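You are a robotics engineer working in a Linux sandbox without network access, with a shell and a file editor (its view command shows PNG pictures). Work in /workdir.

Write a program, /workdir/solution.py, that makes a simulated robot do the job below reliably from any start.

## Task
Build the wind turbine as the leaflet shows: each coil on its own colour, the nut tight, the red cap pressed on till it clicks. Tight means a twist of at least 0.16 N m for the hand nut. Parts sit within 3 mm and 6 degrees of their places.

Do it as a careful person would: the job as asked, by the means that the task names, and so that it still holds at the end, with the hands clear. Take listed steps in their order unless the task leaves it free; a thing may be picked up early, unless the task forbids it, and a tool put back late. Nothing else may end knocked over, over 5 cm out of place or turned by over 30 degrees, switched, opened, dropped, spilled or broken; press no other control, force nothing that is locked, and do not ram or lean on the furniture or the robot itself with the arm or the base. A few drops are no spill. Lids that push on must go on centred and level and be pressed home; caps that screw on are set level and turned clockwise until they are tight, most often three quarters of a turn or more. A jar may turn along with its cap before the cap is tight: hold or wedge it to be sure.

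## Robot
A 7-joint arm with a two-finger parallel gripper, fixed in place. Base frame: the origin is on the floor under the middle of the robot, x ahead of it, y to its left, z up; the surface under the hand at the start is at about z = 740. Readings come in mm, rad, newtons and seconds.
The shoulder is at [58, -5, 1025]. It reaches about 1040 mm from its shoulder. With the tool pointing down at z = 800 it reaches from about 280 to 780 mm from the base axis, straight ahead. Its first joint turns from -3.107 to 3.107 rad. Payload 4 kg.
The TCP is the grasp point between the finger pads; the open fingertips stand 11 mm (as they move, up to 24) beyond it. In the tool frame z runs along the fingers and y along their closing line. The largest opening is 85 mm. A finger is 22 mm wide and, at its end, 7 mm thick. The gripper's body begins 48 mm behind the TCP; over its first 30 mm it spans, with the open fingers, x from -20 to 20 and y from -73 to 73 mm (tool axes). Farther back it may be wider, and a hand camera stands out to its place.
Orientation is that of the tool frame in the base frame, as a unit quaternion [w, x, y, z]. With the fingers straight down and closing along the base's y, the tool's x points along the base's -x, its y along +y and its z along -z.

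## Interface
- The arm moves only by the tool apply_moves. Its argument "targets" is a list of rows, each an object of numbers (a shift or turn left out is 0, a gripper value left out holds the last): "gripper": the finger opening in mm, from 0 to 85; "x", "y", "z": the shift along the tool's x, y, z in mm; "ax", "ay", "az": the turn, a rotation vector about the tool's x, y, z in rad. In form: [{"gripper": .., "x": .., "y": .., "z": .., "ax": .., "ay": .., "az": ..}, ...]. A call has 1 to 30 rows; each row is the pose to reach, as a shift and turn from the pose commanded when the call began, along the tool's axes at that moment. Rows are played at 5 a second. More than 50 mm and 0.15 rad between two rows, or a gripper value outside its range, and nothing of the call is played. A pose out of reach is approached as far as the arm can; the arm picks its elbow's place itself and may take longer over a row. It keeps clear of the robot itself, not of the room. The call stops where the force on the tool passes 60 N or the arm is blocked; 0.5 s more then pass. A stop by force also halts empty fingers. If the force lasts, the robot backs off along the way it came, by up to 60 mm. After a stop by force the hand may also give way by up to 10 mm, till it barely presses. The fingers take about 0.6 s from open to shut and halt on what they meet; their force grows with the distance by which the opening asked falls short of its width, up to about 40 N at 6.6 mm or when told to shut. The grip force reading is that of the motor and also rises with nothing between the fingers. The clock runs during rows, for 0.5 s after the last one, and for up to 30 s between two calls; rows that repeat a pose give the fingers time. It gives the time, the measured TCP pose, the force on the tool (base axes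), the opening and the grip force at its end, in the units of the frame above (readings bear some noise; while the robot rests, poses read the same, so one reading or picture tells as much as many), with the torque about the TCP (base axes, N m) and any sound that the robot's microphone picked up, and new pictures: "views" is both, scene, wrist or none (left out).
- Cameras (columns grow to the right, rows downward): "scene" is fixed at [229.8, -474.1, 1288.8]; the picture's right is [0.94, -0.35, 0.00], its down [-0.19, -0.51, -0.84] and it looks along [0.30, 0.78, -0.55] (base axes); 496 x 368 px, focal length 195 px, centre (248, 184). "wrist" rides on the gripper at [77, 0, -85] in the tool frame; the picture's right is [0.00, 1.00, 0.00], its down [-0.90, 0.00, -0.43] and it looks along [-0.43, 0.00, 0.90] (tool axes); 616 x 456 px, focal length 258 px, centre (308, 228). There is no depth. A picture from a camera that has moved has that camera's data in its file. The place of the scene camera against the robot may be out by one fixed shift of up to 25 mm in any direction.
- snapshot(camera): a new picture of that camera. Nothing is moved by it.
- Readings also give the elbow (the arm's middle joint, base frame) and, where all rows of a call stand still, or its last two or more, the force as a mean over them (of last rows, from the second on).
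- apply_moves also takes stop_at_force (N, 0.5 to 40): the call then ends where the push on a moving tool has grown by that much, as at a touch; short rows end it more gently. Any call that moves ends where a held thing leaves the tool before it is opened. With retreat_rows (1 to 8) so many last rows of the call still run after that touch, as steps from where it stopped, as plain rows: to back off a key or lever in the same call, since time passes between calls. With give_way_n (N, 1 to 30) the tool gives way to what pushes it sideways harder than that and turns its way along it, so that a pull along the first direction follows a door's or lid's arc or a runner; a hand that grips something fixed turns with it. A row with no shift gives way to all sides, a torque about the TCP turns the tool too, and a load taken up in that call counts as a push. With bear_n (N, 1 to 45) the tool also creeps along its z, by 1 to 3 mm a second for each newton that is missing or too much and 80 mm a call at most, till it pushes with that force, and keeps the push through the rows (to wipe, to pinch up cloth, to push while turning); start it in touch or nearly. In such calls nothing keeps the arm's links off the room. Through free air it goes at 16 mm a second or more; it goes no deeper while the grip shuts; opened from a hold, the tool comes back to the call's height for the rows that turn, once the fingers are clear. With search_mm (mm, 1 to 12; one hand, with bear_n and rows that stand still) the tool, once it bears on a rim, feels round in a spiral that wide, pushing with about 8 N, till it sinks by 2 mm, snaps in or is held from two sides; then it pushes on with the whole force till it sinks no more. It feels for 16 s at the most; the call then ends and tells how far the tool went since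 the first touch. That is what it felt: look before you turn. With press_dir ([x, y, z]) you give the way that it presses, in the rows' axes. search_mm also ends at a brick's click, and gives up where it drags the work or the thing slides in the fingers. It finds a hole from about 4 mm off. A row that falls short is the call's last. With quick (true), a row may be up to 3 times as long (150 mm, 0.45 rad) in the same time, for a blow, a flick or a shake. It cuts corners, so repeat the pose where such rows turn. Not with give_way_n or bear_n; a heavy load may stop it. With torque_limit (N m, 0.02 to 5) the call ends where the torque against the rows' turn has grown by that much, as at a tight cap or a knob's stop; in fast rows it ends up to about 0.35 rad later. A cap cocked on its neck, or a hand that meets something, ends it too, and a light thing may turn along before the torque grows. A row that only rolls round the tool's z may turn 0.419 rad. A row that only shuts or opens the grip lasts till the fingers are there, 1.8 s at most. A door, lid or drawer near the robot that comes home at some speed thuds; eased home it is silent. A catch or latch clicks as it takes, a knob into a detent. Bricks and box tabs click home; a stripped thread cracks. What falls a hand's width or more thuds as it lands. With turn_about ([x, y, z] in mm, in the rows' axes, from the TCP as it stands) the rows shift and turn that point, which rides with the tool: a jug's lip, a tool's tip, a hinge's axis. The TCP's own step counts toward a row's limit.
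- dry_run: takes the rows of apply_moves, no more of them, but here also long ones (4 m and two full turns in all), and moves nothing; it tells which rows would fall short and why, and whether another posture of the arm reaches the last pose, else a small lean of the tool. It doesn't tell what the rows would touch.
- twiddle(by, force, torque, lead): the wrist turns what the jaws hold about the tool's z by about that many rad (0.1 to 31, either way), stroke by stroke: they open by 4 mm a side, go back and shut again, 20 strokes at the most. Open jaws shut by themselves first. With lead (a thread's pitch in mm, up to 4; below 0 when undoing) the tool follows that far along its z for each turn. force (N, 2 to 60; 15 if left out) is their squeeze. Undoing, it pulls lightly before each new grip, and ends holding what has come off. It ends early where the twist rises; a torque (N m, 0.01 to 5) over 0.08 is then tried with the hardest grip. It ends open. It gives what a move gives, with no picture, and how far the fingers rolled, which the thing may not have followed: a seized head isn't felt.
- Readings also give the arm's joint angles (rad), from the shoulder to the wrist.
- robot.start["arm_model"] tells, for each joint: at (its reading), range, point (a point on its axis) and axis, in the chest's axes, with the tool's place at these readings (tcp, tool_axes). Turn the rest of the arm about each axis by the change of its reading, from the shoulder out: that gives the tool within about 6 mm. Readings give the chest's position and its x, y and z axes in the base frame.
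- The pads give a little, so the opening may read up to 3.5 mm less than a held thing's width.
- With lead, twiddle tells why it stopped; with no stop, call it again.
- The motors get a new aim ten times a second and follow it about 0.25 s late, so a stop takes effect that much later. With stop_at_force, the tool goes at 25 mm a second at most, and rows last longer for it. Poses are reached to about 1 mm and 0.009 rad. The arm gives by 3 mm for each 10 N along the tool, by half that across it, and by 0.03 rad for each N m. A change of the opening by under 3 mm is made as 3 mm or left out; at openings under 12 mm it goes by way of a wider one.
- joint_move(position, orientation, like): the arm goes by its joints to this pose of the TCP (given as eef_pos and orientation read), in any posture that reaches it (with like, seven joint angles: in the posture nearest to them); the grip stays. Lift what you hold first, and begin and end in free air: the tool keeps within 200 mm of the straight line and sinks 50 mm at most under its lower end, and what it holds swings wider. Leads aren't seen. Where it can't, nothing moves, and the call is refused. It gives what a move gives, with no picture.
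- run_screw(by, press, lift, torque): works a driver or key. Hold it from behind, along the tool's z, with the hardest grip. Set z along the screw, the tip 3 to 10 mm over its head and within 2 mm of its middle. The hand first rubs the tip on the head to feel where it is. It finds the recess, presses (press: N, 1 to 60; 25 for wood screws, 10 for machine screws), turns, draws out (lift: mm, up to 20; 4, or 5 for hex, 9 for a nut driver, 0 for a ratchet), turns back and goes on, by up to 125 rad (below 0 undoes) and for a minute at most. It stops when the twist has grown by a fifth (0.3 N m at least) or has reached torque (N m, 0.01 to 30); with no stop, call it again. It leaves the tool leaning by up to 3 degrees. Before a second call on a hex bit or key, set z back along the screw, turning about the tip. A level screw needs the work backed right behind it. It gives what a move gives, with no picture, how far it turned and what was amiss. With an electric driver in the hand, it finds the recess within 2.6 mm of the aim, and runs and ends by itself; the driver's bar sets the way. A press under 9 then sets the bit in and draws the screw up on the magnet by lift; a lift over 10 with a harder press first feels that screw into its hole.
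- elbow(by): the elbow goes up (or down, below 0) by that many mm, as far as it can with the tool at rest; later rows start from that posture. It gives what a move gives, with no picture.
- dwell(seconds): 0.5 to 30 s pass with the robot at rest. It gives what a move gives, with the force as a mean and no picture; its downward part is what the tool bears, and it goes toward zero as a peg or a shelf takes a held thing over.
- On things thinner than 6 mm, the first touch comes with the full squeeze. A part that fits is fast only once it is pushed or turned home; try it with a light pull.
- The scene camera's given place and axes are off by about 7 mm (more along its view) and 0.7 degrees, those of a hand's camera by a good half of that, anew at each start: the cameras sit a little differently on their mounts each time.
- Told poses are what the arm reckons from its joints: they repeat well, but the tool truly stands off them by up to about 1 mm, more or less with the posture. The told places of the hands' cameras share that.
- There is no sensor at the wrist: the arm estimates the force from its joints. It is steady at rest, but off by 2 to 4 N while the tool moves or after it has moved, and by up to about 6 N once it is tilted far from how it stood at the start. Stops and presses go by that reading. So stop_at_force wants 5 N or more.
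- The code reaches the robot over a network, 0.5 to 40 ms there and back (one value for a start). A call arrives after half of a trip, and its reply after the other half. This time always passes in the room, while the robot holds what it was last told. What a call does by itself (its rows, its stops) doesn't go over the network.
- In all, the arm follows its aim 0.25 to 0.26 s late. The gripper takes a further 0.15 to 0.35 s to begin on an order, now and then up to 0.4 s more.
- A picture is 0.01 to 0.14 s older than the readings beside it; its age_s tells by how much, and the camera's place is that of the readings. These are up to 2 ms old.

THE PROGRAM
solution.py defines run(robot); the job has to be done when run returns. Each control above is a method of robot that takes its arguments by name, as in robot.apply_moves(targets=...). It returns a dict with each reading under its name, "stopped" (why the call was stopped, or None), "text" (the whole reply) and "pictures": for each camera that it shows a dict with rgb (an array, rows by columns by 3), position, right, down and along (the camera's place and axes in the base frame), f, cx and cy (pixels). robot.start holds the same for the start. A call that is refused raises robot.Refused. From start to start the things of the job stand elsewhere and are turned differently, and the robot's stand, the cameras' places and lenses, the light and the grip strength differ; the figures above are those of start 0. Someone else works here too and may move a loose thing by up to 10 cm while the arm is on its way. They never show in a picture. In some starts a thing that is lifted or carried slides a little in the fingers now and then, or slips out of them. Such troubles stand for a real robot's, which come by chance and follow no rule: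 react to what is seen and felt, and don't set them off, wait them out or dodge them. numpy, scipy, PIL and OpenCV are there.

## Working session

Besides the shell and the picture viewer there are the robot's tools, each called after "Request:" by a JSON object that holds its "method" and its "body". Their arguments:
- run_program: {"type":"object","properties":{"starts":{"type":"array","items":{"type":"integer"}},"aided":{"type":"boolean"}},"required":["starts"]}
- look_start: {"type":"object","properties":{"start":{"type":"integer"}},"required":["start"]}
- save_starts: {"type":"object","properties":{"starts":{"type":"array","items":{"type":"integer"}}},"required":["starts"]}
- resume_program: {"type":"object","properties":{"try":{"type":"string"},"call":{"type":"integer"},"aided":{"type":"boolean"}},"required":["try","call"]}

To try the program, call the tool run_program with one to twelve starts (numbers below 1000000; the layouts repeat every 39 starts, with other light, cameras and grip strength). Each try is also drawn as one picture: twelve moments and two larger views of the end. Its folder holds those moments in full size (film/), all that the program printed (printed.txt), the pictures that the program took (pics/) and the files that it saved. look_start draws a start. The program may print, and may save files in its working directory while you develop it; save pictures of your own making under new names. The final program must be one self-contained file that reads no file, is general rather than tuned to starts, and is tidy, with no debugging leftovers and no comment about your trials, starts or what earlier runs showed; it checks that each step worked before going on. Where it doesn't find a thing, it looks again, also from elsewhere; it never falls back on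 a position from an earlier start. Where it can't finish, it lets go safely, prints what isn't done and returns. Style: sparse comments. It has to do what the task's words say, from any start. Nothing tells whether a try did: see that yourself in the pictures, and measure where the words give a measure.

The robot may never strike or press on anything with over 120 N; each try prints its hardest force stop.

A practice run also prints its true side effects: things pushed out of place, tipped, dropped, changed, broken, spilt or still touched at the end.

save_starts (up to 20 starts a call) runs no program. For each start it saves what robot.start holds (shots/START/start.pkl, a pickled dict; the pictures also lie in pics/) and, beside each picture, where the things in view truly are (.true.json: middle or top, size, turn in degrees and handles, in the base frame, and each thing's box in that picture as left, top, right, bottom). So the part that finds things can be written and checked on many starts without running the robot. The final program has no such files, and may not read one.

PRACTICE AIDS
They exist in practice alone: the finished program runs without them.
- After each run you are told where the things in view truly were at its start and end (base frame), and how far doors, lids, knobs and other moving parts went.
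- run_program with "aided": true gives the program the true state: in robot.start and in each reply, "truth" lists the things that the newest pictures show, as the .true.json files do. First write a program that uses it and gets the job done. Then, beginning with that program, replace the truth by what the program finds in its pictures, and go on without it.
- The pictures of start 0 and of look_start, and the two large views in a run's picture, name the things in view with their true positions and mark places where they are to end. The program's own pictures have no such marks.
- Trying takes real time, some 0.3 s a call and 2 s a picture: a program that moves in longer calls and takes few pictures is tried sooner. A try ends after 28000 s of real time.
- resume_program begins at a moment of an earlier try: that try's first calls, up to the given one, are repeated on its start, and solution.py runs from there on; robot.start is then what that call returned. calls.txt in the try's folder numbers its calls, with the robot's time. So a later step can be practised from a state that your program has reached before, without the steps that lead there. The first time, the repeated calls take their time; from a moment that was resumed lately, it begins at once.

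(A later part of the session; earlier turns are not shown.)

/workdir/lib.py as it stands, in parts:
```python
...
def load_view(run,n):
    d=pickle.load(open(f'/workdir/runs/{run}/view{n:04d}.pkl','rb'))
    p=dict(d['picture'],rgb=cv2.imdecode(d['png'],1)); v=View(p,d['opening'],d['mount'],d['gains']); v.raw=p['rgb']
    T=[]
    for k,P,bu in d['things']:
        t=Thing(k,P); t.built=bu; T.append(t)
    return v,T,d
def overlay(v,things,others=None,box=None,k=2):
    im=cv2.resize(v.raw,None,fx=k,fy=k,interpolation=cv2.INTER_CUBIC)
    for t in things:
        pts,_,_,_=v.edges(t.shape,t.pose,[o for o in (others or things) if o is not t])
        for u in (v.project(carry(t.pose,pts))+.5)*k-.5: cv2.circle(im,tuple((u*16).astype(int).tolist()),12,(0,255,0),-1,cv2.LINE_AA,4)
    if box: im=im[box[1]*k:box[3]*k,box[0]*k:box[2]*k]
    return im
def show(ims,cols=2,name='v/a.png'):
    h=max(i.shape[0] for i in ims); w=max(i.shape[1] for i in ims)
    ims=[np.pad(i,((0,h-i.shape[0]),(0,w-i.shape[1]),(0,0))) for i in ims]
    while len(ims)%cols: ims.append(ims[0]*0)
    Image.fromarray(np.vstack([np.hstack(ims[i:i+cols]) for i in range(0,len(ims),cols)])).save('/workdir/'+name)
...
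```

```bash
cd /workdir && cp -r src src_v7b && grep -n "before cap" runs/039_start92/log.txt | head -3 && awk '/before cap/{f=1} f' runs/039_start92/log.txt | head -70 | cut -c1-220
```

```text
128:[661 1425s 878r] CHECKPOINT before cap
204:[725 1568s 1363r] CHECKPOINT before cap
250:[757 1663s 1553r] CHECKPOINT before cap
[661 1425s 878r] CHECKPOINT before cap
[661 1425s 878r] plan cap 0 10.2 [0, 0]
[661 1425s 878r] travel 17 rows to [508.12 -41.82 848.28  41.82  -0.  ]
[663 1430s 882r]    pic [0.02, -0.33, -0.42, -0.05, 0.01, -0.16] q [-0.7  0.7  0.   1.6 -0.   0.9  0.7] F [-0.2 -0.4  1.1]
[663 1430s 882r]    sight cap [-0.83, -0.06, 0.0, 0.0, 0.0, 0.0] 1.0 56
[665 1432s 884r]    pic [-0.19, -0.25, 0.03, -0.04, -0.02, -0.13] q [-0.7  0.8  0.   1.6 -0.   0.8  0.7] F [-0.4 -1.  -1.2]
[665 1432s 884r]    sight cap [0.01, -0.05, 0.0, 0.0, 0.0, 0.0] 1.0 122
[667 1436s 887r]    grip 21.6 24.0 [ 3.2 -0.1 -1.7]
[668 1437s 888r]    pic [-0.32, -0.23, -0.46, 0.01, 0.02, -0.1] q [-0.7  0.8  0.   1.6 -0.   0.7  0.8] F [ 3.2 -0.2 -1.6]
[668 1437s 888r]    taken [-0.05, 0.15, 0.02, 0.0, 0.0, 0.0] 0.73 33
[669 1439s 890r] travel 20 rows to [ 639.17    6.15 1023.32   85.01   -0.  ]
[671 1444s 896r]    pic [-0.38, -0.61, 0.91, -0.01, -0.05, -0.02] q [ 0.   0.9 -0.3  0.5  0.3  1.7  1.4] F [-0.4 -1.   1.4]
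[671 1444s 896r]    track cover disc [-0.29, 0.29, 0.24, 0.0, 0.0, 0.09] 1.0 81
[671 1444s 896r]    hold [0.0, -0.0, 0.0, 0.0, 0.0, 0.0] 0.0 28 19.5 
[671 1444s 896r] CHECKPOINT over the seat of cap
[673 1447s 910r] SHORT stopped in row 7: the force on the tool changed by as much as was asked; the commanded pose now lies on the row's line, as far along as the tool got
[673 1447s 910r]    down 6.89 [ 0.3 -1.3  0.4] [-0.0, -0.26, 6.89, -0.02, -0.06, -0.13]
[674 1448s 917r]    pic [0.01, 0.04, -0.05, 0.03, -0.0, 0.01] q [ 0.   0.9 -0.3  0.6  0.3  1.7  1.4] F [ 0.3 -1.3  0. ]
[674 1448s 917r]    hold [0.0, 0.0, 0.0, -0.0, -0.0, 0.0] 0.0 28 19.5 
[676 1450s 923r]    pic [-0.14, -0.07, -0.08, 0.02, 0.0, 0.03] q [ 0.   0.9 -0.3  0.5  0.3  1.7  1.4] F [ 0.5 -0.6 -2.1]
[676 1450s 923r]    track cover disc [0.12, -0.11, 0.02, 0.0, 0.0, 0.0] 1.0 71
[676 1450s 923r]    hold [0.0, 0.0, 0.0, 0.0, -0.0, 0.0] 0.0 28 19.5 
[676 1450s 923r] CHECKPOINT over the seat of cap
[678 1452s 938r] SHORT stopped in row 6: the force on the tool changed by as much as was asked; the commanded pose now lies on the row's line, as far along as the tool got
[679 1462s 1042r] SHORT stopped in row 6: it sank and bears again, or is held from two sides; the commanded pose is now the measured one
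[679 1462s 1042r]    bear 8 {'search_mm': 3.5} [ 696.62   72.17 1004.58] [-1.1 -2.5  1. ] topped in row 6: it sank and bears again, or is held from two sides; the commanded pose is now the measured one
[681 1464s 1057r]    down 2.02 [-1.4 -2.4  3.4] [1.31, 3.63, 2.01, -0.16, -0.86, 0.35]
[682 1464s 1066r]    pic [-0.08, -0.2, 0.3, -0.09, -0.03, -0.01] q [ 0.   0.9 -0.3  0.6  0.3  1.6  1.4] F [-1.4 -2.3  3.3]
[682 1464s 1066r]    hold [0.0, -0.0, -0.0, -0.0, 0.0, -0.0] 0.0 25 19.2 
[683 1466s 1093r]    bear 18 {} [ 698.4    72.41 1000.87] [ 1.2 -1.9 13.4] 1.0]]
[688 1474s 1137r] SHORT stopped in row 9: the force on the tool changed by as much as was asked; the commanded pose now lies on the row's line, as far along as the tool got
[689 1476s 1150r]    bear 45 {} [ 696.1    72.81 1011.77] [-7.8 -2.1 40. ] .0001, 1.0]]
[696 1485s 1193r]    pic [-0.02, -0.07, 0.02, 0.0, -0.0, 0.1] q [ 0.   0.9 -0.3  0.5  0.3  1.8  1.4] F [ 1.7  0.1 -1.3]
[696 1485s 1193r] DOUBT cap [695.47  68.59 976.28] 64 0.0
[696 1485s 1193r]    placed cap [0.0, 0.0, 0.0, 0.0, 0.0, 0.0] 0.0 64
[696 1485s 1194r]    track cover disc [-0.31, 0.2, -0.19, 0.0, 0.0, 0.14] 1.0 85
[696 1485s 1194r]    placed cap [0.0, 0.0, 0.0, 0.0, 0.0, 0.0] 0.0 64
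[696 1485s 1194r] TROUBLE the cap is not in its place 
[696 1485s 1194r] travel 17 rows to [ 428.53  -44.43 1040.     44.43  -25.  ]
[698 1490s 1196r]    pic [1.02, -0.75, -0.05, -0.05, 0.17, 0.08] q [-1.1  0.1 -0.1  1.8 -0.4  1.   1.2] F [-1.5  1.3 -4.1]
[698 1490s 1196r] travel 9 rows to [ 310.06   -9.28 1040.      9.28  -25.  ]
[700 1494s 1199r]    pic [0.05, -0.44, -0.43, 0.02, 0.14, 0.07] q [-0.4 -0.3 -0.1  2.2 -0.2  0.8  0.4] F [-0.6 -0.7 -2.4]
[700 1494s 1199r] travel 8 rows to [ 365.56   33.17 1040.    -33.17  -25.  ]
[702 1496s 1201r]    pic [-0.89, -0.3, 0.44, 0.09, -0.1, -0.02] q [-0.6 -0.2 -1.2  2.   0.2  0.8 -0.8] F [-0.2 -0.9 -2.5]
[702 1496s 1201r] travel 8 rows to [ 544.18   55.78 1040.    -55.78  -25.  ]
[704 1501s 1204r]    pic [-1.22, -0.64, -0.44, 0.1, -0.12, 0.02] q [ 0.8  0.5 -0.7  1.4  0.8  1.3 -1.6] F [-0.6 -1.7 -2.7]
[705 1503s 1208r] travel 7 rows to [ 692.23   40.55 1040.    -40.55  -25.  ]
[707 1506s 1209r]    pic [-0.25, 0.2, 0.69, 0.09, -0.41, -0.09] q [ 0.8  0.7 -0.   0.9  0.4  1.2 -0.9] F [ 0.9 -0.9 -1.6]
[707 1506s 1209r] travel 8 rows to [ 562.74   20.82 1040.    -20.82  -25.  ]
[709 1509s 1211r]    pic [-0.73, 0.54, 0.41, 0.11, -0.36, -0.09] q [ 0.4  0.3 -0.   1.6  0.3  0.9 -0.6] F [-1.2 -2.2 -3.6]
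[709 1509s 1211r] travel 8 rows to [ 528.37   -5.43 1040.      5.43  -25.  ]
[711 1512s 1213r]    pic [-0.29, 0.34, -0.21, 0.1, -0.35, -0.12] q [-0.2  0.2 -0.   1.7 -0.1  0.8  0.2] F [ 2.   1.9 -3.1]
[711 1512s 1213r] travel 8 rows to [ 605.54  -29.7  1040.     29.7   -25.  ]
[713 1515s 1215r]    pic [0.31, -0.07, -0.85, -0.03, -0.1, 0.04] q [-0.7  0.5 -0.   1.4 -0.3  1.   0.8] F [-1.4  0.3 -2.2]
[713 1515s 1216r]    track cover disc [-0.14, -0.51, -0.11, 0.0, 0.0, -0.09] 0.82 200
[713 1515s 1216r] travel 11 rows to [ 569.13    6.89 1039.97   -6.89  -22.  ]
[715 1518s 1218r]    pic [-0.2, 0.06, -0.09, 0.1, -0.33, -0.12] q [ 0.2  0.4  0.   1.5  0.1  0.9 -0.2] F [-2.3  1.9 -2.2]
[715 1518s 1218r]    track cover disc [0.25, -0.1, 0.21, 0.0, 0.0, -0.18] 1.0 93
[715 1518s 1221r] SURVEY missing {'cap': 1}
[715 1518s 1221r]    placed cap [0.2, -0.2, 0.07, 0.0, 0.0, 0.0] 0.04 149
[715 1518s 1326r] SUSPECT cap [681.27 132.17 929.18] 90
[715 1518s 1326r] travel 22 rows to [ 665.11   13.67 1034.18  133.34   15.  ]
[717 1554s 1346r]    pic [0.18, 0.82, 0.47, -0.07, -0.02, -0.09] q [ 0.2  0.8 -0.3  0.7  0.5  1.5  2.1] F [-0.5 -0.7 -1.4]
[717 1554s 1346r] travel 10 rows to [ 630.45    9.79 1034.18   72.22    5.  ]
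[719 1558s 1349r]    pic [0.56, 0.53, 0.09, -0.04, -0.07, 0.1] q [ 0.2  0.9 -0.2  0.5  0.3  1.8  1.2] F [0.2 0.7 1.3]
[719 1558s 1349r] travel 11 rows to [ 610.74   12.5  1034.18   -0.49  -25.  ]
[721 1561s 1352r]    pic [-0.28, 0.1, 0.43, 0.1, -0.08, 0.25] q [ 0.2  0.4 -0.1  1.4  0.   0.8 -0. ] F [-1.6 -0.5 -0.8]
[721 1561s 1352r] travel 11 rows to [ 586.36   13.03 1034.18  -71.02    5.  ]
[723 1564s 1354r]    pic [0.18, 0.01, 0.2, -0.02, 0.06, 0.29] q [ 0.3  0.7  0.2  0.8 -0.2  1.6 -1.1] F [ 0.2 -0.8  1.6]
[723 1564s 1354r] travel 10 rows to [ 616.64   14.77 1034.18 -137.76   15.  ]
```

```bash
cd /workdir && cat src/d_arm.py && cat src/f_scout.py
```

```text
# ---------------------------------------------------------------- moving

GIVE = 0.3  # mm per newton along the tool


class Arm:
    """Moves the tool to poses in the base frame and keeps track of the commanded one."""

    def __init__(self, robot):
        self.robot, self.bias, self.heard = robot, np.eye(4), ""
        self.note(robot.start)
        self.aim = self.pose.copy()

    def note(self, reply):
        w, x, y, z = reply["orientation"]
        self.reply, self.opening = reply, reply["grip_width"]
        self.force = np.array(reply["ft_force"])
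        self.heard += str(reply.get("heard") or "")
        if reply.get("heard"):  #dbg
            log("HEARD", reply["heard"])  #dbg
        self.pose = frame(reply["eef_pos"] + self.bias[:3, 3],
                          self.bias[:3, :3] @ Rotation.from_quat([x, y, z, w]).as_matrix())

    def settle(self, reply, aim=None):
        self.note(reply)
        short = bool(reply["stopped"]) or "out of reach" in reply["text"]
        if short:  #dbg
            log("SHORT", reply["stopped"] or reply["text"][-200:].replace("\n", " | "))  #dbg
        if aim is None or short:
            self.aim = self.pose.copy()
        else:
            # The arm lands with some scatter round what was commanded, so small errors count only a little.
            error = np.r_[(self.pose - aim)[:3, 3], rotvec(self.pose[:3, :3] @ aim[:3, :3].T)]
            share = 1.0 if np.linalg.norm(error[:3]) > 2.5 else 0.15
            self.aim = nudged(aim, error * share * (np.linalg.norm(self.force) < 4.5))
        return not short

    def play(self, poses, opening=None, **options):
        """Runs through the poses, a row each; tells whether the last was reached."""
        for start in range(0, len(poses), 30):
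            chunk, rows = poses[start:start + 30], []
            for pose in chunk:
                step = inv(self.aim) @ pose
                values = np.r_[step[:3, 3], rotvec(step[:3, :3])]
                rows.append(dict(zip(("x", "y", "z", "ax", "ay", "az"), values.tolist())))
                if opening is not None:
                    rows[-1]["gripper"] = float(opening)
            if not self.settle(self.robot.apply_moves(targets=rows, **options), chunk[-1]):
                return False
        return True

    def line(self, goal, step=25.0, rest=0, **options):
        return self.play(steps(self.aim, goal, step, 0.12) + [goal] * rest, **options)

    def rise(self, by, **options):
        return self.line(raised(self.aim, by), **options)

    def grip(self, opening):
        self.play([self.aim] * 3, max(opening, 0))

    def bear(self, force, **options):
        """Presses straight down with a force, then eases off."""
        down = (-self.aim[2, :3]).tolist()
        self.settle(self.robot.apply_moves(targets=[{}] * 6, bear_n=force, press_dir=down, **options))
        log("   bear", force, options, self.pose[:3, 3], self.force, self.reply["text"].split("chest axes")[1][55:].replace("\n", " | "))  #dbg
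        rest, self.aim = self.aim, raised(self.aim, -GIVE * max(self.force[2], 0))
        self.line(rest)

    def roll(self, by, opening, sink=0.0, **options):
        """Sets the grip, then turns about the tool's z; tells how far, and whether all the way."""
        start, before = raised(self.aim, -sink), to_state(self.aim)[3]
        n = int(abs(by) / 0.41) + 1
        done = self.play([self.aim] + [start @ flat([0, 0, 0], by * k / n) for k in range(not sink, n + 1)],
                         opening, **options)
        log("   roll", round(by, 2), done, round(before - to_state(self.pose)[3], 2), self.pose[:3, 3], self.force, self.reply["wrist_torque"], self.opening)  #dbg
        return before - to_state(self.pose)[3], done

    def elbow_up(self, goal):
        """Goes to a pose by the joints, in the posture that the planning assumes."""
        x, y, z, w = Rotation.from_matrix(goal[:3, :3]).as_quat().tolist()
        like = posture(goal[:3, 3], goal[:3, :3])[0].tolist()
        self.settle(self.robot.joint_move(position=goal[:3, 3].tolist(), orientation=[w, x, y, z], like=like))

    def mind_elbow(self, in_free_air):
        if in_free_air and abs(wrap(self.reply["joint angles"][2])) > 0.5 and gap(self.aim[:3, 3], SHOULDER) > 380:
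            with suppress(self.robot.Refused):
                self.elbow_up(self.aim)
        if self.reply["elbow"][2] < posture(self.aim[:3, 3], self.aim[:3, :3])[2][2] - 14:
            self.note(self.robot.elbow(by=200))

    def picture(self):
        self.note(self.robot.apply_moves(targets=[{}], views="wrist"))
        return self.reply["pictures"]["wrist"]

    def adopt(self, tool):
        """Learns the readings' offset from a picture's data, which do not have it."""
        log("   pic", pose_error(tool, self.aim), "q", np.round(self.reply["joint angles"], 1), "F", self.force)  #dbg
        error = 0.3 * np.r_[(tool - self.pose)[:3, 3], rotvec(tool[:3, :3] @ self.pose[:3, :3].T)]
        self.bias, self.aim, self.pose = nudged(self.bias, error), nudged(self.aim, error), tool.copy()
# ---------------------------------------------------------------- getting about and looking

TABLE = 740.0
# Rounds of pictures over the table: the hand's x values and y values.
OVERVIEWS = (((366, 586), (-300, -50, 200, 450)), ((358, 620), (-380, -150, 80, 310, 520)),
             ((374, 520, 660), (-330, -110, 110, 330, 500)))


class Scout:
    """Keeps the bench's picture of the table true."""

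    def __init__(self, robot):
        self.arm, self.bench = Arm(robot), Bench(TABLE)
        self.mount, self.gains = np.zeros(6), np.ones(3)
        self.held = self.in_hand = self.target = None
        self.calibrated, self.stale, self.doubted, self.rounds = False, True, [], 0

    def spheres(self, opening=None):
        """The hand and what it holds."""
        spheres = hand_spheres(round(max(opening or 0, self.arm.opening)))
        if self.held:
            hull = self.held.shape.spheres()
            spheres = np.vstack([spheres, np.c_[carry(self.in_hand, hull[:, :3]), hull[:, 3]]])
        return spheres

    def travel(self, goal, opening=None):
        spheres = self.spheres(opening)
        self.arm.mind_elbow(lowest(self.arm.aim[None], spheres)[0] > self.bench.table + SHAFT_TOP + 20)
        poses = self.bench.route(self.arm.aim, goal, spheres, self.bench.besides(self.held))
        poses = [row for a, b in zip([self.arm.aim] + poses, poses) for row in steps(a, b, 48, 0.145)]
        log("travel", len(poses), "rows to", to_state(goal) / [1, DEG, 1, DEG, DEG])  #dbg
        if not self.arm.play(poses, opening):
            raise Trouble(self.arm.reply["stopped"] or "the arm fell short on its way")

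    def back_off(self):
        """Goes straight up as far as is free, since things may no longer be where they were."""
        poses = np.array([raised(self.arm.aim, d) for d in range(0, 300, 15)])
        clear = self.bench.clearance(poses, self.spheres(), self.bench.besides(self.held))
        free = (clear >= min(clear[0], 1)) & (posture(poses[:, :3, 3], poses[:, :3, :3])[1] > 0.05)
        count = np.cumprod(free & (poses[:, 2, 3] < self.bench.table + 300)).sum()
        if count > 1:
            self.arm.line(poses[count - 1], 5, stop_at_force=15)

    def picture(self):
        picture = self.arm.picture()
        view = View(picture, self.arm.opening, self.mount, self.gains)
        self.arm.adopt(view.tool)
        if self.held:
            self.held.pose = view.tool @ self.in_hand
        keep(self, view, picture)  #dbg
        return view

    def look(self):
        """Takes a picture, and notes if something in it is no longer where it was."""
        view, bench = self.picture(), self.bench
        for thing in bench.loose() + [bench.plate()]:
            if thing is self.held or gap(thing.at, view.eye) > 300 or any(gap(thing.at, p) < 5 for p in self.doubted):
                continue
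            match = view.match(thing.shape, thing.pose, bench.besides(thing), 3)
            if match.visible >= 25 and match.weight.sum() < 0.25 * match.visible:
                log("DOUBT", thing.kind, thing.at, match.visible, match.weight.sum())  #dbg
                self.doubted.append(thing.at)
                self.stale = True
        return view

    def overview(self):
        columns, rows = OVERVIEWS[self.rounds % len(OVERVIEWS)]
        self.rounds += 1
        views = []
        for k, x in enumerate(columns):
            for y in rows[::-1] if k % 2 else rows:
                tool = frame([x, y, self.bench.table + 300], attitude(0, -25 * DEG))
                if self.bench.clearance(tool[None], hand_spheres(85), self.bench.things)[0] > 12:
                    self.travel(tool, 85)
                    views.append(self.picture())
        return views

    def from_above(self):
        """A picture of the stack, taken clear over the shaft."""
        self.travel(frame(self.bench.things[0].at + [-70, 0, 300], attitude(0, -22 * DEG)), 85)
        return self.picture()

    def viewpoint(self, points, yaw, lean, top):
        """A free pose with the given attitude that shows the points from near by, below a line in the picture."""
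        centre, ticks = points.mean(0), np.arange(-200, 201, 25)
        places = np.array([(x, y, z) for x in ticks for y in ticks for z in (105, 135, 170)]) + centre
        tools = np.tile(frame(centre, attitude(yaw + azimuth(centre), lean)), (len(places), 1, 1))
        tools[:, :3, 3] = places
        lenses = tools @ LENS
        local = (points - lenses[:, None, :3, 3]) @ lenses[:, :3, :3]
        u, v = np.moveaxis(local[..., :2] / local[..., 2:].clip(1), -1, 0)
        score = ((abs(u) < 1.05) & (v > -top) & (v < 0.15)).mean(1) - np.linalg.norm(local, axis=-1).mean(1) / 400
        best = tools[np.argsort(-score)[:150]]
        free = self.bench.clearance(best, hand_spheres(85), self.bench.things) > 22
        free &= lowest(best, hand_spheres(85)) > self.bench.table + CRUISE
        free &= posture(best[:, :3, 3], best[:, :3, :3])[1] > 0.12
        return best[free][0] if free.any() else None

    def close_views(self, points, attitudes, top=0.8):
        for yaw, lean in attitudes:
            tool = self.viewpoint(points, yaw * DEG, lean * DEG, top)
            if tool is not None:
                self.travel(tool, 85)
                yield self.picture()

    def unfold(self):
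        arm = self.arm
        arm.rise(TABLE + 340 - arm.aim[2, 3])
        arm.line(frame(SHOULDER + polar(370, azimuth(arm.aim[:3, 3]), 85), arm.aim[:3, :3]))
        arm.elbow_up(frame([400, -200, TABLE + 360], attitude(0, 0)))

    def learn_camera(self, views):
        """Finds the base, and from its coloured seats how the camera sits and how high the table is."""
        bench = self.bench
        gains = white_balance(views, TABLE)
        self.gains = self.gains * gains
        for view in views:
            view.tint(gains)
        chart = Chart(views, TABLE)
        bench.things = chart.find({"base": 1}, [], least=0.2)
        if not bench.things:
            raise Trouble("the base was not found")
        base = bench.things[0]
        base.built = True
        near = chart.best_views(base.at, 5) + [self.from_above()]
        self.adjust(views + near, near, all_round=False)
        chart = Chart(views, TABLE)
        bench.things += chart.find({k: 1 for k in KIT if k.endswith("disc")}, bench.things)
        bench.set_clutter(*chart.clutter(bench.things))
        if chart.stub_behind(base):
            base.pose = base.pose @ flat([0, 0, 0], np.pi)
        for view in self.close_views(carry(base.pose, polar(75, np.arange(12) * 30 * DEG, BASE_TOP)),
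                                     ((0, -25), (90, 0), (140, 30), (150, 0), (-90, 0), (-140, 30))):
            near.append(view)
            if refine([view], base.shape, search([view], base.shape, base.pose, (), 20, step=2)).quality < 0.3:
                raise Trouble("the base has been moved")
        self.adjust(views + near, near, all_round=True)
        bench.table, self.calibrated = base.at[2], True

    def adjust(self, views, near, all_round):
        base = self.bench.things[0]
        mount, base.pose, quality = calibrate(near, base.pose, self.mount, all_round)
        log("calibrated", mount, base.at, yaw_of(base.pose) / DEG, quality, len(near))  #dbg
        if quality < 0.6:
            raise Trouble("the pictures of the base do not agree")
        self.mount = mount
        for view in views:
            view.remount(mount)

    def survey(self):
        """Looks over the whole table and lists the loose parts afresh; what has moved gets a closer look."""
        bench, views = self.bench, self.overview()
        known = bench.besides(self.target) if self.calibrated else None
        if self.calibrated:
            self.find_stack(views)
        else:
            self.learn_camera(views)
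        stack = bench.stack()
        chart = Chart(views, bench.table, stack[1:])
        bench.things = stack + chart.find(bench.missing(stack), stack)
        bench.set_clutter(*chart.clutter(bench.things))
        for part in bench.loose() if known else ():
            if not any(t.kind == part.kind and np.linalg.norm(t.at - part.at) < 5 for t in known):
                bench.things.remove(part)
                self.inspect(part)
        log("SURVEY missing", {k: n for k, n in bench.missing(bench.things).items() if n})  #dbg
        for t in bench.loose():  #dbg
            log("   found", t.kind, t.at, round(yaw_of(t.pose) / DEG, 1), round(getattr(t, "merit", 0), 2))  #dbg
        return chart

    def find_stack(self, views):
        plate = self.bench.plate()
        near = Chart(views, plate.at[2]).best_views(plate.at)
        found = self.track(near) or self.track(near, 8, 1.5) or self.track(near, 110, 2.5)
        if not (found and self.track([self.from_above()], 3)):
            raise Trouble("the base was not found again")

    def inspect(self, guess):
        """Looks from all round at what may be a part, and lists it if it is one."""
        bench, points = self.bench, guess.middle + polar(min(guess.shape.radius, 25), np.arange(6) * 60 * DEG)
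        bench.things.append(guess)
        views = list(self.close_views(points, ((135, 15), (70, 5), (0, -25), (-70, 5), (-135, 15)), 0.3))
        bench.things.remove(guess)
        fit = fit_stray(views, guess, bench.things, bench.table)
        part = Thing(guess.kind, fit.pose)
        exposed = fit.quality * fit.count > 0.4 * sum(len(v.edges(part.shape, part.pose)[0]) for v in views)
        alone = all(np.linalg.norm(t.middle - part.middle) > 10 for t in bench.things)
        if fit.quality > 0.5 and exposed and alone and (part.slant > 0.3 or colour_fits(views, part.kind, part.pose)):
            bench.things.append(part)

    def hunt(self, chart, near):
        """Looks for the parts that are neither built in nor standing on the table."""
        bench = self.bench
        for kind in filter(bench.missing(bench.things).get, KIT):
            for guess in suspects(chart, kind, bench.things, bench.ever_bare, near)[:5]:
                log("SUSPECT", kind, guess.middle, round(tilt_of(guess.pose) / DEG))  #dbg
                if bench.missing(bench.things)[kind]:
                    self.inspect(guess)

    def track(self, views, span=0, step=1.0):
        """Updates where the stack stands, from its top plate; false if the views show that it is not there."""
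        plate = self.bench.plate()
        others, guess = self.bench.besides(plate), plate.pose
        if span:
            guess = search(views, plate.shape, guess, others if span < 20 else (), span, 10 * DEG, step)
        fit = refine(views, plate.shape, guess, others if span < 20 else (), (2, 2, 1, 0, 0, 0.05))
        log("   track", plate.kind, pose_error(fit.pose, plate.pose), round(fit.quality, 2), fit.count)  #dbg
        if fit.quality > 0.45 and fit.count >= 25:
            self.bench.move_stack(fit.pose @ inv(plate.pose))
        return fit.quality > 0.45 or fit.count < 12 and not span

    def watch_stack(self):
        """Looks at the stack from where the hand is, since the arm's small errors change with its posture."""
        view = self.look()
        if not (self.track([view]) or self.track([view], 8)):
            raise Trouble("the base has been moved")
        return view

    def sight(self, part, views, span):
        """Updates where a loose part stands."""
        if self.stale:
            raise Trouble("something has been moved")
        others = self.bench.besides(part)
        guess = search(views, part.shape, part.pose, others, span, 4 * DEG * bool(part.shape.period or part.slant))
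        # From near by, even the arm's small error in height can spoil a fit.
        fit = better(*(refine(views, part.shape, guess, others, (30, 30, z, 0, 0, 1), (2, 1.5)) for z in (0, 1)))
        log("   sight", part.kind, pose_error(fit.pose, part.pose), round(fit.quality, 2), fit.count)  #dbg
        if fit.count < 15:
            return
        if fit.quality < (0.45 if part.slant < 0.3 else 0.3):
            raise Trouble(f"the {part.kind} is not where it was")
        part.pose = fit.pose

    def seated(self, seat, views, part=None):
        """Whether the pictures show a part in its seat."""
        fit = refine(views, SHAPES[seat.kind], seat.pose, self.bench.besides(part), (2, 2, 1, 0, 0, 0.05))
        log("   placed", seat.kind, pose_error(fit.pose, seat.pose), round(fit.quality, 2), fit.count)  #dbg
        return fit.quality > 0.35 and np.linalg.norm(fit.pose[:3, 3] - seat.pose[:3, 3]) < 2.8
```

```bash
cd /workdir && ls runs/039_start92 runs/039_start92/pics | head -60; cat lib.py; cat src/z_debug.py
```

```text
runs/039_start92:
calls.txt
film
film.png
first.pkl
log.txt
pics
printed.txt
replies.txt
solution.py
view0567.pkl
view0575.pkl
view0578.pkl
view0580.pkl
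view0583.pkl
view0587.pkl
view0590.pkl
view0593.pkl
view0595.pkl
view0597.pkl
view0600.pkl
view0604.pkl
view0607.pkl
view0610.pkl
view0612.pkl
view0614.pkl
view0617.pkl
view0620.pkl
view0623.pkl
view0626.pkl
view0628.pkl
view0630.pkl
view0633.pkl
view0636.pkl
view0639.pkl
view0661.pkl
view0663.pkl
view0665.pkl
view0668.pkl
view0671.pkl
view0674.pkl
view0676.pkl
view0682.pkl
view0696.pkl
view0698.pkl
view0700.pkl
view0702.pkl
view0704.pkl
view0707.pkl
view0709.pkl
view0711.pkl
view0713.pkl
view0715.pkl
view0717.pkl
view0719.pkl
view0721.pkl
view0723.pkl
view0725.pkl
view0727.pkl
view0730.pkl
import pickle,sys,time,os,glob
exec(''.join(open(f'/workdir/src/{n}.py').read()+'\n' for n in ('a_geom','b_parts','c_vision','c2_survey','c3_stray','d_arm','e_plan','f_scout','g_build','z_debug')))
def log(*a): print(*a)
class Dummy: pass
def load_state(f):
    b=Builder.__new__(Builder); b.arm=Dummy(); b.held=None; restore(b,pickle.load(open(f,'rb'))); return b
def load_view(run,n):
    d=pickle.load(open(f'/workdir/runs/{run}/view{n:04d}.pkl','rb'))
    p=dict(d['picture'],rgb=cv2.imdecode(d['png'],1)); v=View(p,d['opening'],d['mount'],d['gains']); v.raw=p['rgb']
    T=[]
    for k,P,bu in d['things']:
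        t=Thing(k,P); t.built=bu; T.append(t)
    return v,T,d
def overlay(v,things,others=None,box=None,k=2):
    im=cv2.resize(v.raw,None,fx=k,fy=k,interpolation=cv2.INTER_CUBIC)
    for t in things:
        pts,_,_,_=v.edges(t.shape,t.pose,[o for o in (others or things) if o is not t])
        for u in (v.project(carry(t.pose,pts))+.5)*k-.5: cv2.circle(im,tuple((u*16).astype(int).tolist()),12,(0,255,0),-1,cv2.LINE_AA,4)
    if box: im=im[box[1]*k:box[3]*k,box[0]*k:box[2]*k]
    return im
def show(ims,cols=2,name='v/a.png'):
    h=max(i.shape[0] for i in ims); w=max(i.shape[1] for i in ims)
    ims=[np.pad(i,((0,h-i.shape[0]),(0,w-i.shape[1]),(0,0))) for i in ims]
    while len(ims)%cols: ims.append(ims[0]*0)
    Image.fromarray(np.vstack([np.hstack(ims[i:i+cols]) for i in range(0,len(ims),cols)])).save('/workdir/'+name)
def state_at(run,call):
    import re
    line=[l for l in open(f'/workdir/runs/{run}/replies.txt') if l.startswith(f'{call} ')][0]
    c=float(re.search(r'clock: ([\d.]+)',line)[1]); p=eval(re.search(r'eef_pos: (\[.*?\])',line)[1])
    return load_state('/workdir/states/%.1f_%.0f_%.0f_%.0f.pkl'%(c,*p))


# ---- development tail
import glob, os, pickle, time
from PIL import Image
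np.set_printoptions(suppress=True, precision=2, linewidth=220)
_T0 = time.time()
_CALLS = [0, 0.0]
STOP_AT = None
FITS, HUES = [], []
INJECT = lambda seat, turn, feel: np.zeros(3)


def log(*a):
    with open("log.txt", "a") as f:
        print(f"[{_CALLS[0]} {_CALLS[1]:.0f}s {time.time() - _T0:.0f}r]", *a, file=f)


def pose_error(a, b):
    return np.r_[a[:3, 3] - b[:3, 3], rotvec(a[:3, :3] @ b[:3, :3].T) / DEG].round(2).tolist()


class Spy:
    def __init__(self, robot):
        self._r, self.start, self.last = robot, robot.start, robot.start

    def __getattr__(self, name):
        f = getattr(self._r, name)
        if not callable(f) or isinstance(f, type):
            return f

        def call(**k):
            _CALLS[0] += 1
            r = self.last = f(**k)
            _CALLS[1] = r.get("clock", _CALLS[1])
            with open("replies.txt", "a") as o:
                print(_CALLS[0], name, {a: (len(b) if a == "targets" else b) for a, b in k.items()}, r["text"].replace("\n", " | "), file=o)
            return r
        return call


def dump(b):
    T = b.bench.things
    return dict(things=[(t.kind, t.pose.copy(), t.built) for t in T], table=b.bench.table, clutter=None if b.bench.clutter is None else b.bench.clutter.data.astype(np.float32),
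                bare=None if b.bench.bare is None else np.packbits(b.bench.bare), mount=b.mount, gains=b.gains, aim=b.arm.aim, bias=b.arm.bias, calls=_CALLS[0],
                held=None if b.held is None else (T.index(b.held), b.in_hand, tuple(b.grasp)))


def restore(b, d):
    b.bench = Bench(d["table"])
    for k, p, built in d["things"]:
        t = Thing(k, p); t.built = built; b.bench.things.append(t)
    b.bench.clutter = cKDTree(d["clutter"]); b.bench.bare = np.unpackbits(d["bare"]).reshape(CELLS) > 0
    b.bench.ever_bare = b.bench.bare.copy(); b.target = None
    b.mount, b.gains, b.calibrated, b.stale = d["mount"], d["gains"], True, False
    b.arm.aim, b.arm.bias = d["aim"], d["bias"]
    if d["held"]:
        b.held, b.in_hand, b.grasp = b.bench.things[d["held"][0]], d["held"][1], Grasp(*d["held"][2])


def _key(r):
    return "/workdir/states/%.1f_%.0f_%.0f_%.0f.pkl" % (r["clock"], *r["eef_pos"])


def checkpoint(b, what):
    log("CHECKPOINT", what)
    pickle.dump(dump(b), open(_key(b.arm.robot.last), "wb"))
    if not os.path.exists("first.pkl"):
        pickle.dump(dump(b), open("first.pkl", "wb"))


def keep(b, view, picture):
    d = dict(picture={k: v for k, v in picture.items() if k != "rgb"}, opening=view.opening, mount=b.mount, gains=b.gains,
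             things=[(t.kind, t.pose.copy(), t.built) for t in b.bench.things], truth=b.arm.reply.get("truth"),
             held=None if b.held is None else (b.bench.things.index(b.held), b.in_hand),
             png=cv2.imencode(".png", picture["rgb"])[1])
    pickle.dump(d, open("view%04d.pkl" % _CALLS[0], "wb"))


def resumed(b):
    r = b.arm.robot.start
    if r["clock"] < 1:
        return False
    files = glob.glob("/workdir/states/*.pkl")
    f = min(files, key=lambda f: np.abs(np.array(list(map(float, os.path.basename(f)[:-4].split("_")))) - [r["clock"], *r["eef_pos"]]).sum())
    d = pickle.load(open(f, "rb"))
    restore(b, d); _CALLS[0] = d["calls"]
    log("resumed from", f, r["clock"], r["eef_pos"])
    return True


_run = run


def run(robot):
    try:
        _run(Spy(robot))
    except BaseException:
        import traceback
        log(traceback.format_exc())
        raise
    finally:
        import resource
        log("rss MB", resource.getrusage(resource.RUSAGE_SELF).ru_maxrss // 1024, "cpu", round(time.process_time()))
```

```bash
cd /workdir && cat src/b_parts.py
```

```text
# ---------------------------------------------------------------- the kit (mm, z up from a part's foot)

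BORE, SEAT_CIRCLE, INNER_PEGS, OUTER_PEGS = 5.35, 56.0, 22.0, 76.0
BASE_TOP, SHAFT_TOP = 18.0, 247.0
SCOOP_ARC, SCOOP_HEIGHT = 27.0, 60.0
COLOURS = ("yellow", "blue", "red")
FALLEN = 20 * DEG
THIRDS = np.arange(3) * 120 * DEG
CHANNELS = {"light": (0.3, 0.55, 0.15), "red": (1, -1, 0), "yellow": (0, 1, -1), "blue": (-1, 0, 1),
            "teal": (-1, 0.85, 0), "warm": (1, 0, -1)}
CHANNEL_INDEX = {name: i for i, name in enumerate(CHANNELS)}


class Shape:
    """A part as upright cylinders, and as edge points with the contrast to expect across them.

    An edge's sign is 1 where its channel is stronger inside, -1 where it is weaker and 0 for any contrast.
    """

    def __init__(self, radius, height, period=None, open_side=-np.inf):
        self.radius, self.height, self.period, self.open_side = radius, height, period, open_side
        self.solids, self.rims, self.flanks = np.zeros((0, 5)), np.zeros((0, 12)), np.zeros((0, 7))
        self.fallen = self

    def solid(self, r, z0, z1, at=(0, 0)):
        self.solids = np.vstack([self.solids, [at[0], at[1], r, z0, z1]])

    def rim(self, r, z, channel, sign, at=(0, 0), count=None, arc=(0, 360), outline=False, facing=0):
        count = count or int(np.clip(2.2 * r, 10, 90))
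        a = (arc[0] + (arc[1] - arc[0]) * (np.arange(count) + 0.5) / count) * DEG
        tags = np.tile([CHANNEL_INDEX[channel], sign, outline], (count, 1))
        outward = polar(1.0 - abs(facing), a, facing)
        rows = np.c_[polar(r, a, z) + [at[0], at[1], 0], polar(1.0, a + np.pi / 2), outward, tags]
        self.rims = np.vstack([self.rims, rows])

    def flank(self, r, heights, channel, sign, at=(0, 0), slope=0.0):
        for z in heights:
            self.flanks = np.vstack([self.flanks, [at[0], at[1], z, r, slope, CHANNEL_INDEX[channel], sign]])

    def two_faced(self):
        """Gives the shape a twin, for when it has fallen over, with its top's edges on the underside as well."""
        self.fallen = twin = copy.copy(self)
        under = self.rims[self.rims[:, 11] == 0] * [1, 1, -1, 1, 1, 1, 1, 1, -1, 1, 1, 1]
        under[:, 2] += self.height
        twin.rims = np.vstack([self.rims, under])
        return twin

    def spheres(self):
        """A rough hull, as rows of x, y, z and radius."""
        if self.period == 2 * np.pi:
            rings = [polar(SCOOP_ARC, np.linspace(0, np.pi, 9), z) for z in np.linspace(6, 62, 7)]
        else:
            top = min(self.height, 16) - 5
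            rings = [polar(r, np.arange(0, 6.28, 12 / max(r, 12)), z)
                     for r in np.arange(self.radius - 6, 0, -12) for z in (5, top)]
        points = np.vstack(rings)
        return np.c_[points, np.full(len(points), 6.5)]

    def edges(self, eye):
        """Points, normals of their planes through the eye (outward) and tags (channel, sign, outline)."""
        points, outward = self.rims[:, :3], self.rims[:, 6:9]
        normals = unit(np.cross(self.rims[:, 3:6], points - eye))
        normals *= np.sign((normals * outward).sum(1))[:, None]
        # What is marked on a face is lost when that is seen from the side.
        ok = (abs(unit(points - eye)[:, 2]) > 0.3) | (np.hypot(*points[:, :2].T) > 0.9 * self.radius)
        ok |= self.rims[:, 11] > 0
        found = [(points[ok], normals[ok], self.rims[ok, 9:])]
        centre, r, slope = self.flanks[:, :3], self.flanks[:, 3], self.flanks[:, 4]
        to_eye = eye - centre
        cosine = (r - np.tan(slope) * to_eye[:, 2]) / (np.hypot(to_eye[:, 0], to_eye[:, 1]) + 1e-9)
        for side in (-1, 1):
            a = np.arctan2(to_eye[:, 1], to_eye[:, 0]) + side * np.arccos(np.clip(cosine, -1, 1))
            points = centre + polar(r, a)
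            ok = (abs(cosine) < 1) & (points[:, 1] > self.open_side)
            found.append((points[ok], polar(np.cos(slope), a, np.sin(slope))[ok],
                          np.c_[self.flanks[:, 5:], np.ones(len(r))][ok]))
        return [np.concatenate(column) for column in zip(*found)]


def seat_offset(k):
    """Coil seat k of the base; the base's x points to a yellow seat."""
    return polar(SEAT_CIRCLE, k * 60 * DEG, BASE_TOP)


def base_shape():
    shape = Shape(85, SHAFT_TOP, np.pi)
    shape.thickness = BASE_TOP
    shape.solid(85, 0, BASE_TOP)
    shape.solid(12, 0, 28)
    shape.solid(5, 0, SHAFT_TOP)
    for k in range(6):
        shape.solid(4, 0, 32, seat_offset(k))
        shape.rim(23.15, BASE_TOP, COLOURS[k % 3], 1, seat_offset(k), 30)
    return shape


def coil_shape(colour):
    shape = Shape(18, 16)
    shape.solid(18, 0, 16)
    shape.rim(18, 16, colour, 1)
    shape.rim(5.3, 16, "light", -1, count=16)
    twin = shape.two_faced()
    twin.flank(17.3, (4, 6, 8, 10, 12), "warm", 1)
    for z, facing in ((2, 1), (14, -1)) if colour != "red" else ():
        twin.rim(17.7, z, colour, 1, facing=facing)
    return shape


def bearing_shape():
    shape = Shape(15, 12)
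    shape.solid(15, 0, 12)
    shape.rim(12.2, 12, "light", -1, count=32)
    shape.rim(8.3, 12, "light", 1, count=24)
    twin = shape.two_faced()
    twin.flank(15, (2, 4, 6, 8, 10), "light", 0)
    for z in (0.3, 11.7):
        twin.rim(14.9, z, "light", 0, outline=True, count=44)
    return shape


def bush_shape():
    shape = Shape(11, 12)
    shape.solid(10.8, 0.8, 11.7)
    shape.rim(10.7, 11.6, "yellow", 1, outline=True, count=32)
    shape.rim(10.7, 1.0, "yellow", 1, outline=True, count=32)
    shape.flank(10.8, (3, 6, 9), "yellow", 1)
    shape.rim(5.35, 11.3, "light", -1, count=20)
    shape.two_faced()
    return shape


def nut_shape():
    shape = Shape(15.5, 14)
    shape.solid(15.7, 2.8, 11.2)
    shape.solid(12, 0, 13.3)
    shape.rim(15.7, 11.2, "light", -1, outline=True, count=44)
    shape.rim(15.7, 2.8, "light", -1, outline=True, count=44)
    shape.flank(15.7, (4, 7, 10), "light", -1)
    shape.rim(4.24, 13, "light", -1, count=14)
    shape.two_faced()
    return shape


def cap_shape():
    shape = Shape(11, 22)
    shape.solid(11, 0, 9)
    shape.solid(7, 9, 18)
    shape.rim(10.9, 0.2, "red", 1, outline=True, count=32)
    shape.rim(4.2, 0, "light", -1, count=16)
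    shape.flank(11, (2, 4, 6), "red", 1)
    for a in np.arange(2, 80, 2) * DEG:
        shape.flank(11 * np.cos(a), [7.8 + 14 * np.sin(a)], "red", 1, slope=np.arctan(11 / 14 * np.tan(a)))
    return shape


def disc_shape(thickness, channel, sign, pegs=None, holes=False):
    shape = Shape(85, thickness + 18, 120 * DEG)
    shape.thickness, shape.pegs = thickness, pegs
    shape.solid(85, 0, thickness)
    shape.solid(13, 0, shape.height)
    shape.rim(BORE, shape.height, "light", -1, count=20)
    for a in THIRDS:
        if holes:
            shape.rim(3.75, thickness, "light", -1, polar(OUTER_PEGS, a), 16)
        if pegs is not None:
            for r in (INNER_PEGS, OUTER_PEGS):
                shape.solid(3, 0, thickness + 10, polar(r, a + pegs))
    if holes:
        shape.rim(84.7, thickness - 0.2, channel, sign)
    else:
        shape.rim(84.8, thickness - 0.3, channel, sign, outline=True, count=60)
        shape.rim(84.8, 0.3, channel, sign, outline=True, count=60)
        for k in range(12):
            shape.rim(7.6, thickness, "light", 1, polar(SEAT_CIRCLE, (15 + 30 * k) * DEG), 12)
    return shape


def scoop_shape():
    """Its x runs from the plain post to the post with the pin; the wall bulges towards y."""
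    shape = Shape(34, 70, 2 * np.pi, open_side=-7)
    for a in np.linspace(12, 168, 32) * DEG:
        shape.solid(1.8, 0, SCOOP_HEIGHT, polar(26.85, a))
    for z in (0.1, SCOOP_HEIGHT - 0.1):
        shape.rim(28.3, z, "teal", 1, count=30, arc=(15, 165), outline=True)
        shape.rim(25.4, z, "teal", -1, count=30, arc=(15, 165), outline=True)
    heights = np.linspace(4, 56, 12)
    shape.flank(28.3, heights, "teal", 1)
    for x in (-SCOOP_ARC, SCOOP_ARC):
        shape.solid(6.3, 0, SCOOP_HEIGHT, (x, 0))
        shape.flank(6.3, heights, "teal", 1, (x, 0))
        for z in (0.3, SCOOP_HEIGHT - 0.5):
            shape.rim(6.2, z, "teal", 1, (x, 0), 18, outline=True)
    shape.solid(3, 0, 70, (SCOOP_ARC, 0))
    return shape


SHAPES = {"base": base_shape(), "bearing": bearing_shape(), "bush": bush_shape(), "nut": nut_shape(),
          "cap": cap_shape(), "scoop": scoop_shape(),
          "magnet disc": disc_shape(8, "light", -1, pegs=0.0),
          "pegged disc": disc_shape(5, "light", 1, pegs=60 * DEG, holes=True),
          "cover disc": disc_shape(5, "warm", 1, holes=True),
          **{colour + " coil": coil_shape(colour) for colour in COLOURS}}
KIT = {**dict.fromkeys(SHAPES, 1), "bearing": 2, "scoop": 6, **{colour + " coil": 2 for colour in COLOURS}}


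class Thing:
    def __init__(self, kind, pose):
        self.kind, self.shape, self.pose = kind, SHAPES[kind], pose
        self.built = False

    @property
    def at(self):
        return self.pose[:3, 3]

    @property
    def slant(self):
        return np.hypot(*self.pose[:2, 2])

    @property
    def middle(self):
        return carry(self.pose, UP * self.shape.height / 2)

    @property
    def bottom(self):
        return self.cylinders()[:, 3].min()

    def cylinders(self):
        """Upright cylinders that enclose it, as rows of x, y, radius, bottom and top in the base frame."""
        solids = self.shape.solids
        foot, top = (carry(self.pose, solids[:, [0, 1, k]]) for k in (3, 4))
        run, rise = self.slant * (solids[:, 4] - solids[:, 3]) / 2, self.slant * solids[:, 2]
        return np.c_[(foot + top)[:, :2] / 2, solids[:, 2] + run,
                     np.minimum(foot, top)[:, 2] - rise, np.maximum(foot, top)[:, 2] + rise]
```

```bash
cd /workdir && cat > t45.py <<'E'
from lib import *
ims=[]
for n in (668,671,674,682):
    v,T,d=load_view('039_start92',n)
    held=[T[d['held'][0]]] if d['held'] else []
    ims.append(overlay(v,held,T,box=(228,150,388,330),k=4))
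show(ims,4)
E
OMP_NUM_THREADS=1 python3 t45.py; grep -h -A8 "plan cap" runs/03[0-6]*/log.txt 2>/dev/null | grep -E "grip|taken" | head -40; grep -h "down\|hold" runs/036*/log.txt | tail -20
```

```text
[384 800s 1870r]    grip 21.6 30.4 [3.1 0.3 1.8]
[385 800s 1872r]    taken [1.21, 0.03, 0.48, 0.0, 0.0, -0.0] 0.7 22
[400 821s 1898r]    grip 21.6 26.4 [-0.5  1.3  0.7]
[401 822s 1899r]    taken [0.3, 0.07, 0.01, -0.0, 0.0, 0.0] 0.88 31
[161 333s 430r]    grip 21.6 26.1 [0.1 2.2 3. ]
[162 334s 431r]    taken [0.34, 0.17, 0.13, 0.0, 0.0, 0.0] 0.88 22
[466 992s 2105r]    grip 21.6 25.4 [-1.6  0.2  2.6]
[467 992s 2107r]    taken [0.14, 0.24, 0.1, -0.0, -0.0, -0.0] 0.83 31
[570 1236s 2337r]    grip 21.6 39.7 [-0.2  0.  -2.3]
[571 1236s 2338r]    taken [0.75, 0.08, 0.17, -0.0, -0.0, -0.0] 0.76 33
[617 1332s 2639r]    grip 21.6 31.3 [0.9 1.4 0.6]
[618 1332s 2641r]    taken [0.7, -0.29, 0.2, 0.0, 0.0, 0.0] 0.68 30
[439 917s 1890r]    grip 21.7 22.2 [ 1.  -0.7 -1.2]
[440 918s 1892r]    taken [-0.44, -0.11, -0.06, -0.0, 0.0, -0.0] 0.66 34
[384 822s 1800r]    grip 21.6 29.0 [-0.1  1.3 -0.6]
[385 823s 1802r]    taken [0.04, -0.06, 0.15, 0.0, -0.0, 0.0] 0.99 34
[440 910s 2019r]    grip 21.6 28.7 [ 0.5 -0.4  0.1]
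[441 911s 2020r]    taken [-0.02, -0.14, -0.06, 0.0, 0.0, -0.0] 0.94 32
[494 1018s 2114r]    grip 21.6 29.4 [-1.  -1.6 -0.7]
[495 1018s 2116r]    taken [0.34, -0.25, 0.13, -0.03, -0.0, -0.04] 0.69 22
[511 1043s 2142r]    grip 21.6 29.4 [-0.5 -2.5 -0.1]
[512 1044s 2143r]    taken [0.59, -0.23, 0.16, 0.0, 0.0, 0.0] 0.93 31
[421 903s 1941r]    grip 21.6 20.4 [ 0.3 -0.6  0.3]
[422 904s 1942r]    taken [-1.29, 0.27, -0.22, 0.0, -0.0, -0.0] 0.56 31
[568 1211s 2400r]    grip 21.6 18.8 [-1.3 -2.1  0. ]
[569 1212s 2402r]    taken [-0.21, 0.02, -0.06, -0.0, 0.0, 0.0] 0.57 32
[460 949s 2119r]    grip 21.6 34.9 [ 0.6  0.2 -1.4]
[461 950s 2121r]    taken [0.29, -0.01, 0.11, -0.0, -0.0, -0.0] 0.69 32
[459 956s 1987r]    grip 21.6 42.6 [-1.  -0.7  1.5]
[460 957s 1988r]    taken [-0.61, -0.02, -0.09, 0.0, 0.0, 0.0] 0.86 34
[493 1040s 2316r]    grip 21.6 18.9 [ 1.1 -0.3  1.4]
[494 1041s 2317r]    taken [-0.62, 0.14, -0.28, 0.0, 0.0, -0.0] 0.8 21
[510 1063s 2339r]    grip 21.6 18.8 [-0.6  0.1  0.7]
[511 1064s 2340r]    taken [0.21, 0.12, 0.03, 0.0, 0.0, 0.0] 0.91 29
[444 898s 1933r]    grip 21.6 23.0 [ 1.3 -0.1 -0.6]
[445 899s 1935r]    taken [1.3, 0.1, 0.27, -0.0, -0.0, 0.0] 0.73 31
[444 948s 2148r]    grip 21.6 43.7 [ 0.5 -0.8  0.2]
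[445 948s 2150r]    taken [0.96, 0.09, 0.26, -0.0, -0.0, 0.0] 0.91 32
[499 1055s 2239r]    grip 21.6 35.2 [ 0.4  1.1 -0.3]
[500 1056s 2241r]    taken [-0.22, 0.16, 0.09, -0.0, -0.0, -0.2] 0.77 53
[441 941s 1453r]    down -0.55 [-0.3 -2.4 -1.7] [0.05, -0.26, -0.58, -0.01, 0.16, -0.31]
[442 942s 1454r]    hold [0.0, 0.03, 0.3, -0.0, 0.0, -0.0] 0.73 64 6.0 
[456 967s 1489r]    hold [-0.01, 0.03, 6.29, 0.0, 0.0, -0.0] 0.76 72 6.0 SLID
[458 970s 1494r]    down -0.86 [ 1.3 -1.1 -0.1] [0.28, -0.04, -0.81, -0.15, 0.12, 0.21]
[459 970s 1497r]    hold [-0.0, 0.02, 0.01, -0.0, 0.0, 0.0] 0.63 71 6.0 
[524 1101s 1654r]    hold [0.0, 0.05, 0.21, 0.0, -0.0, 0.0] 0.99 63 6.0 
[526 1104s 1670r]    down -0.09 [ 0.  -2.6 -1.6] [-0.09, 0.15, -0.14, -0.13, 0.11, 0.12]
[527 1104s 1676r]    hold [0.0, 0.06, 0.16, 0.0, -0.0, -0.0] 0.93 63 6.0 
[542 1134s 1712r]    hold [-0.04, -0.08, -0.05, 0.0, -0.0, 0.0] 0.77 116 26.1 
[544 1139s 1727r]    down -0.07 [ 0.8 -2.4 -0.1] [-0.22, -0.03, -0.07, -0.03, 0.05, -0.13]
[545 1140s 1739r]    hold [-0.01, -0.19, -0.01, 0.0, -0.0, -0.0] 0.74 116 26.1 
[558 1164s 1777r]    hold [0.0, 0.0, 0.0, -0.0, 0.0, -0.0] 0.88 32 30.0 
[560 1169s 1801r]    down -0.41 [ 1.2  2.8 -1.6] [0.64, 0.54, -0.45, 0.13, -0.29, -0.09]
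[561 1169s 1808r]    hold [-0.05, -0.01, -0.08, -0.0, -0.0, 0.0] 0.84 32 30.0 
[575 1193s 1839r]    hold [0.12, 0.03, -0.37, 0.0, 0.0, 0.0] 0.71 46 30.9 
[577 1196s 1843r]    down -0.94 [ 0.5 -0.8  1.1] [0.07, 0.14, -0.93, 0.05, -0.02, 0.08]
[578 1196s 1845r]    hold [0.1, -0.01, -0.32, -0.0, 0.0, 0.0] 0.82 45 30.9 
[593 1222s 1872r]    hold [-0.0, 0.01, 0.06, -0.0, -0.0, 0.0] 0.74 33 21.6 
[595 1225s 1876r]    down -0.67 [ 0.2 -0.9  1. ] [-0.06, -0.16, -0.67, 0.06, -0.01, -0.2]
[596 1226s 1877r]    hold [0.0, 0.02, -0.06, 0.0, -0.0, -0.0] 0.67 33 21.6 
```

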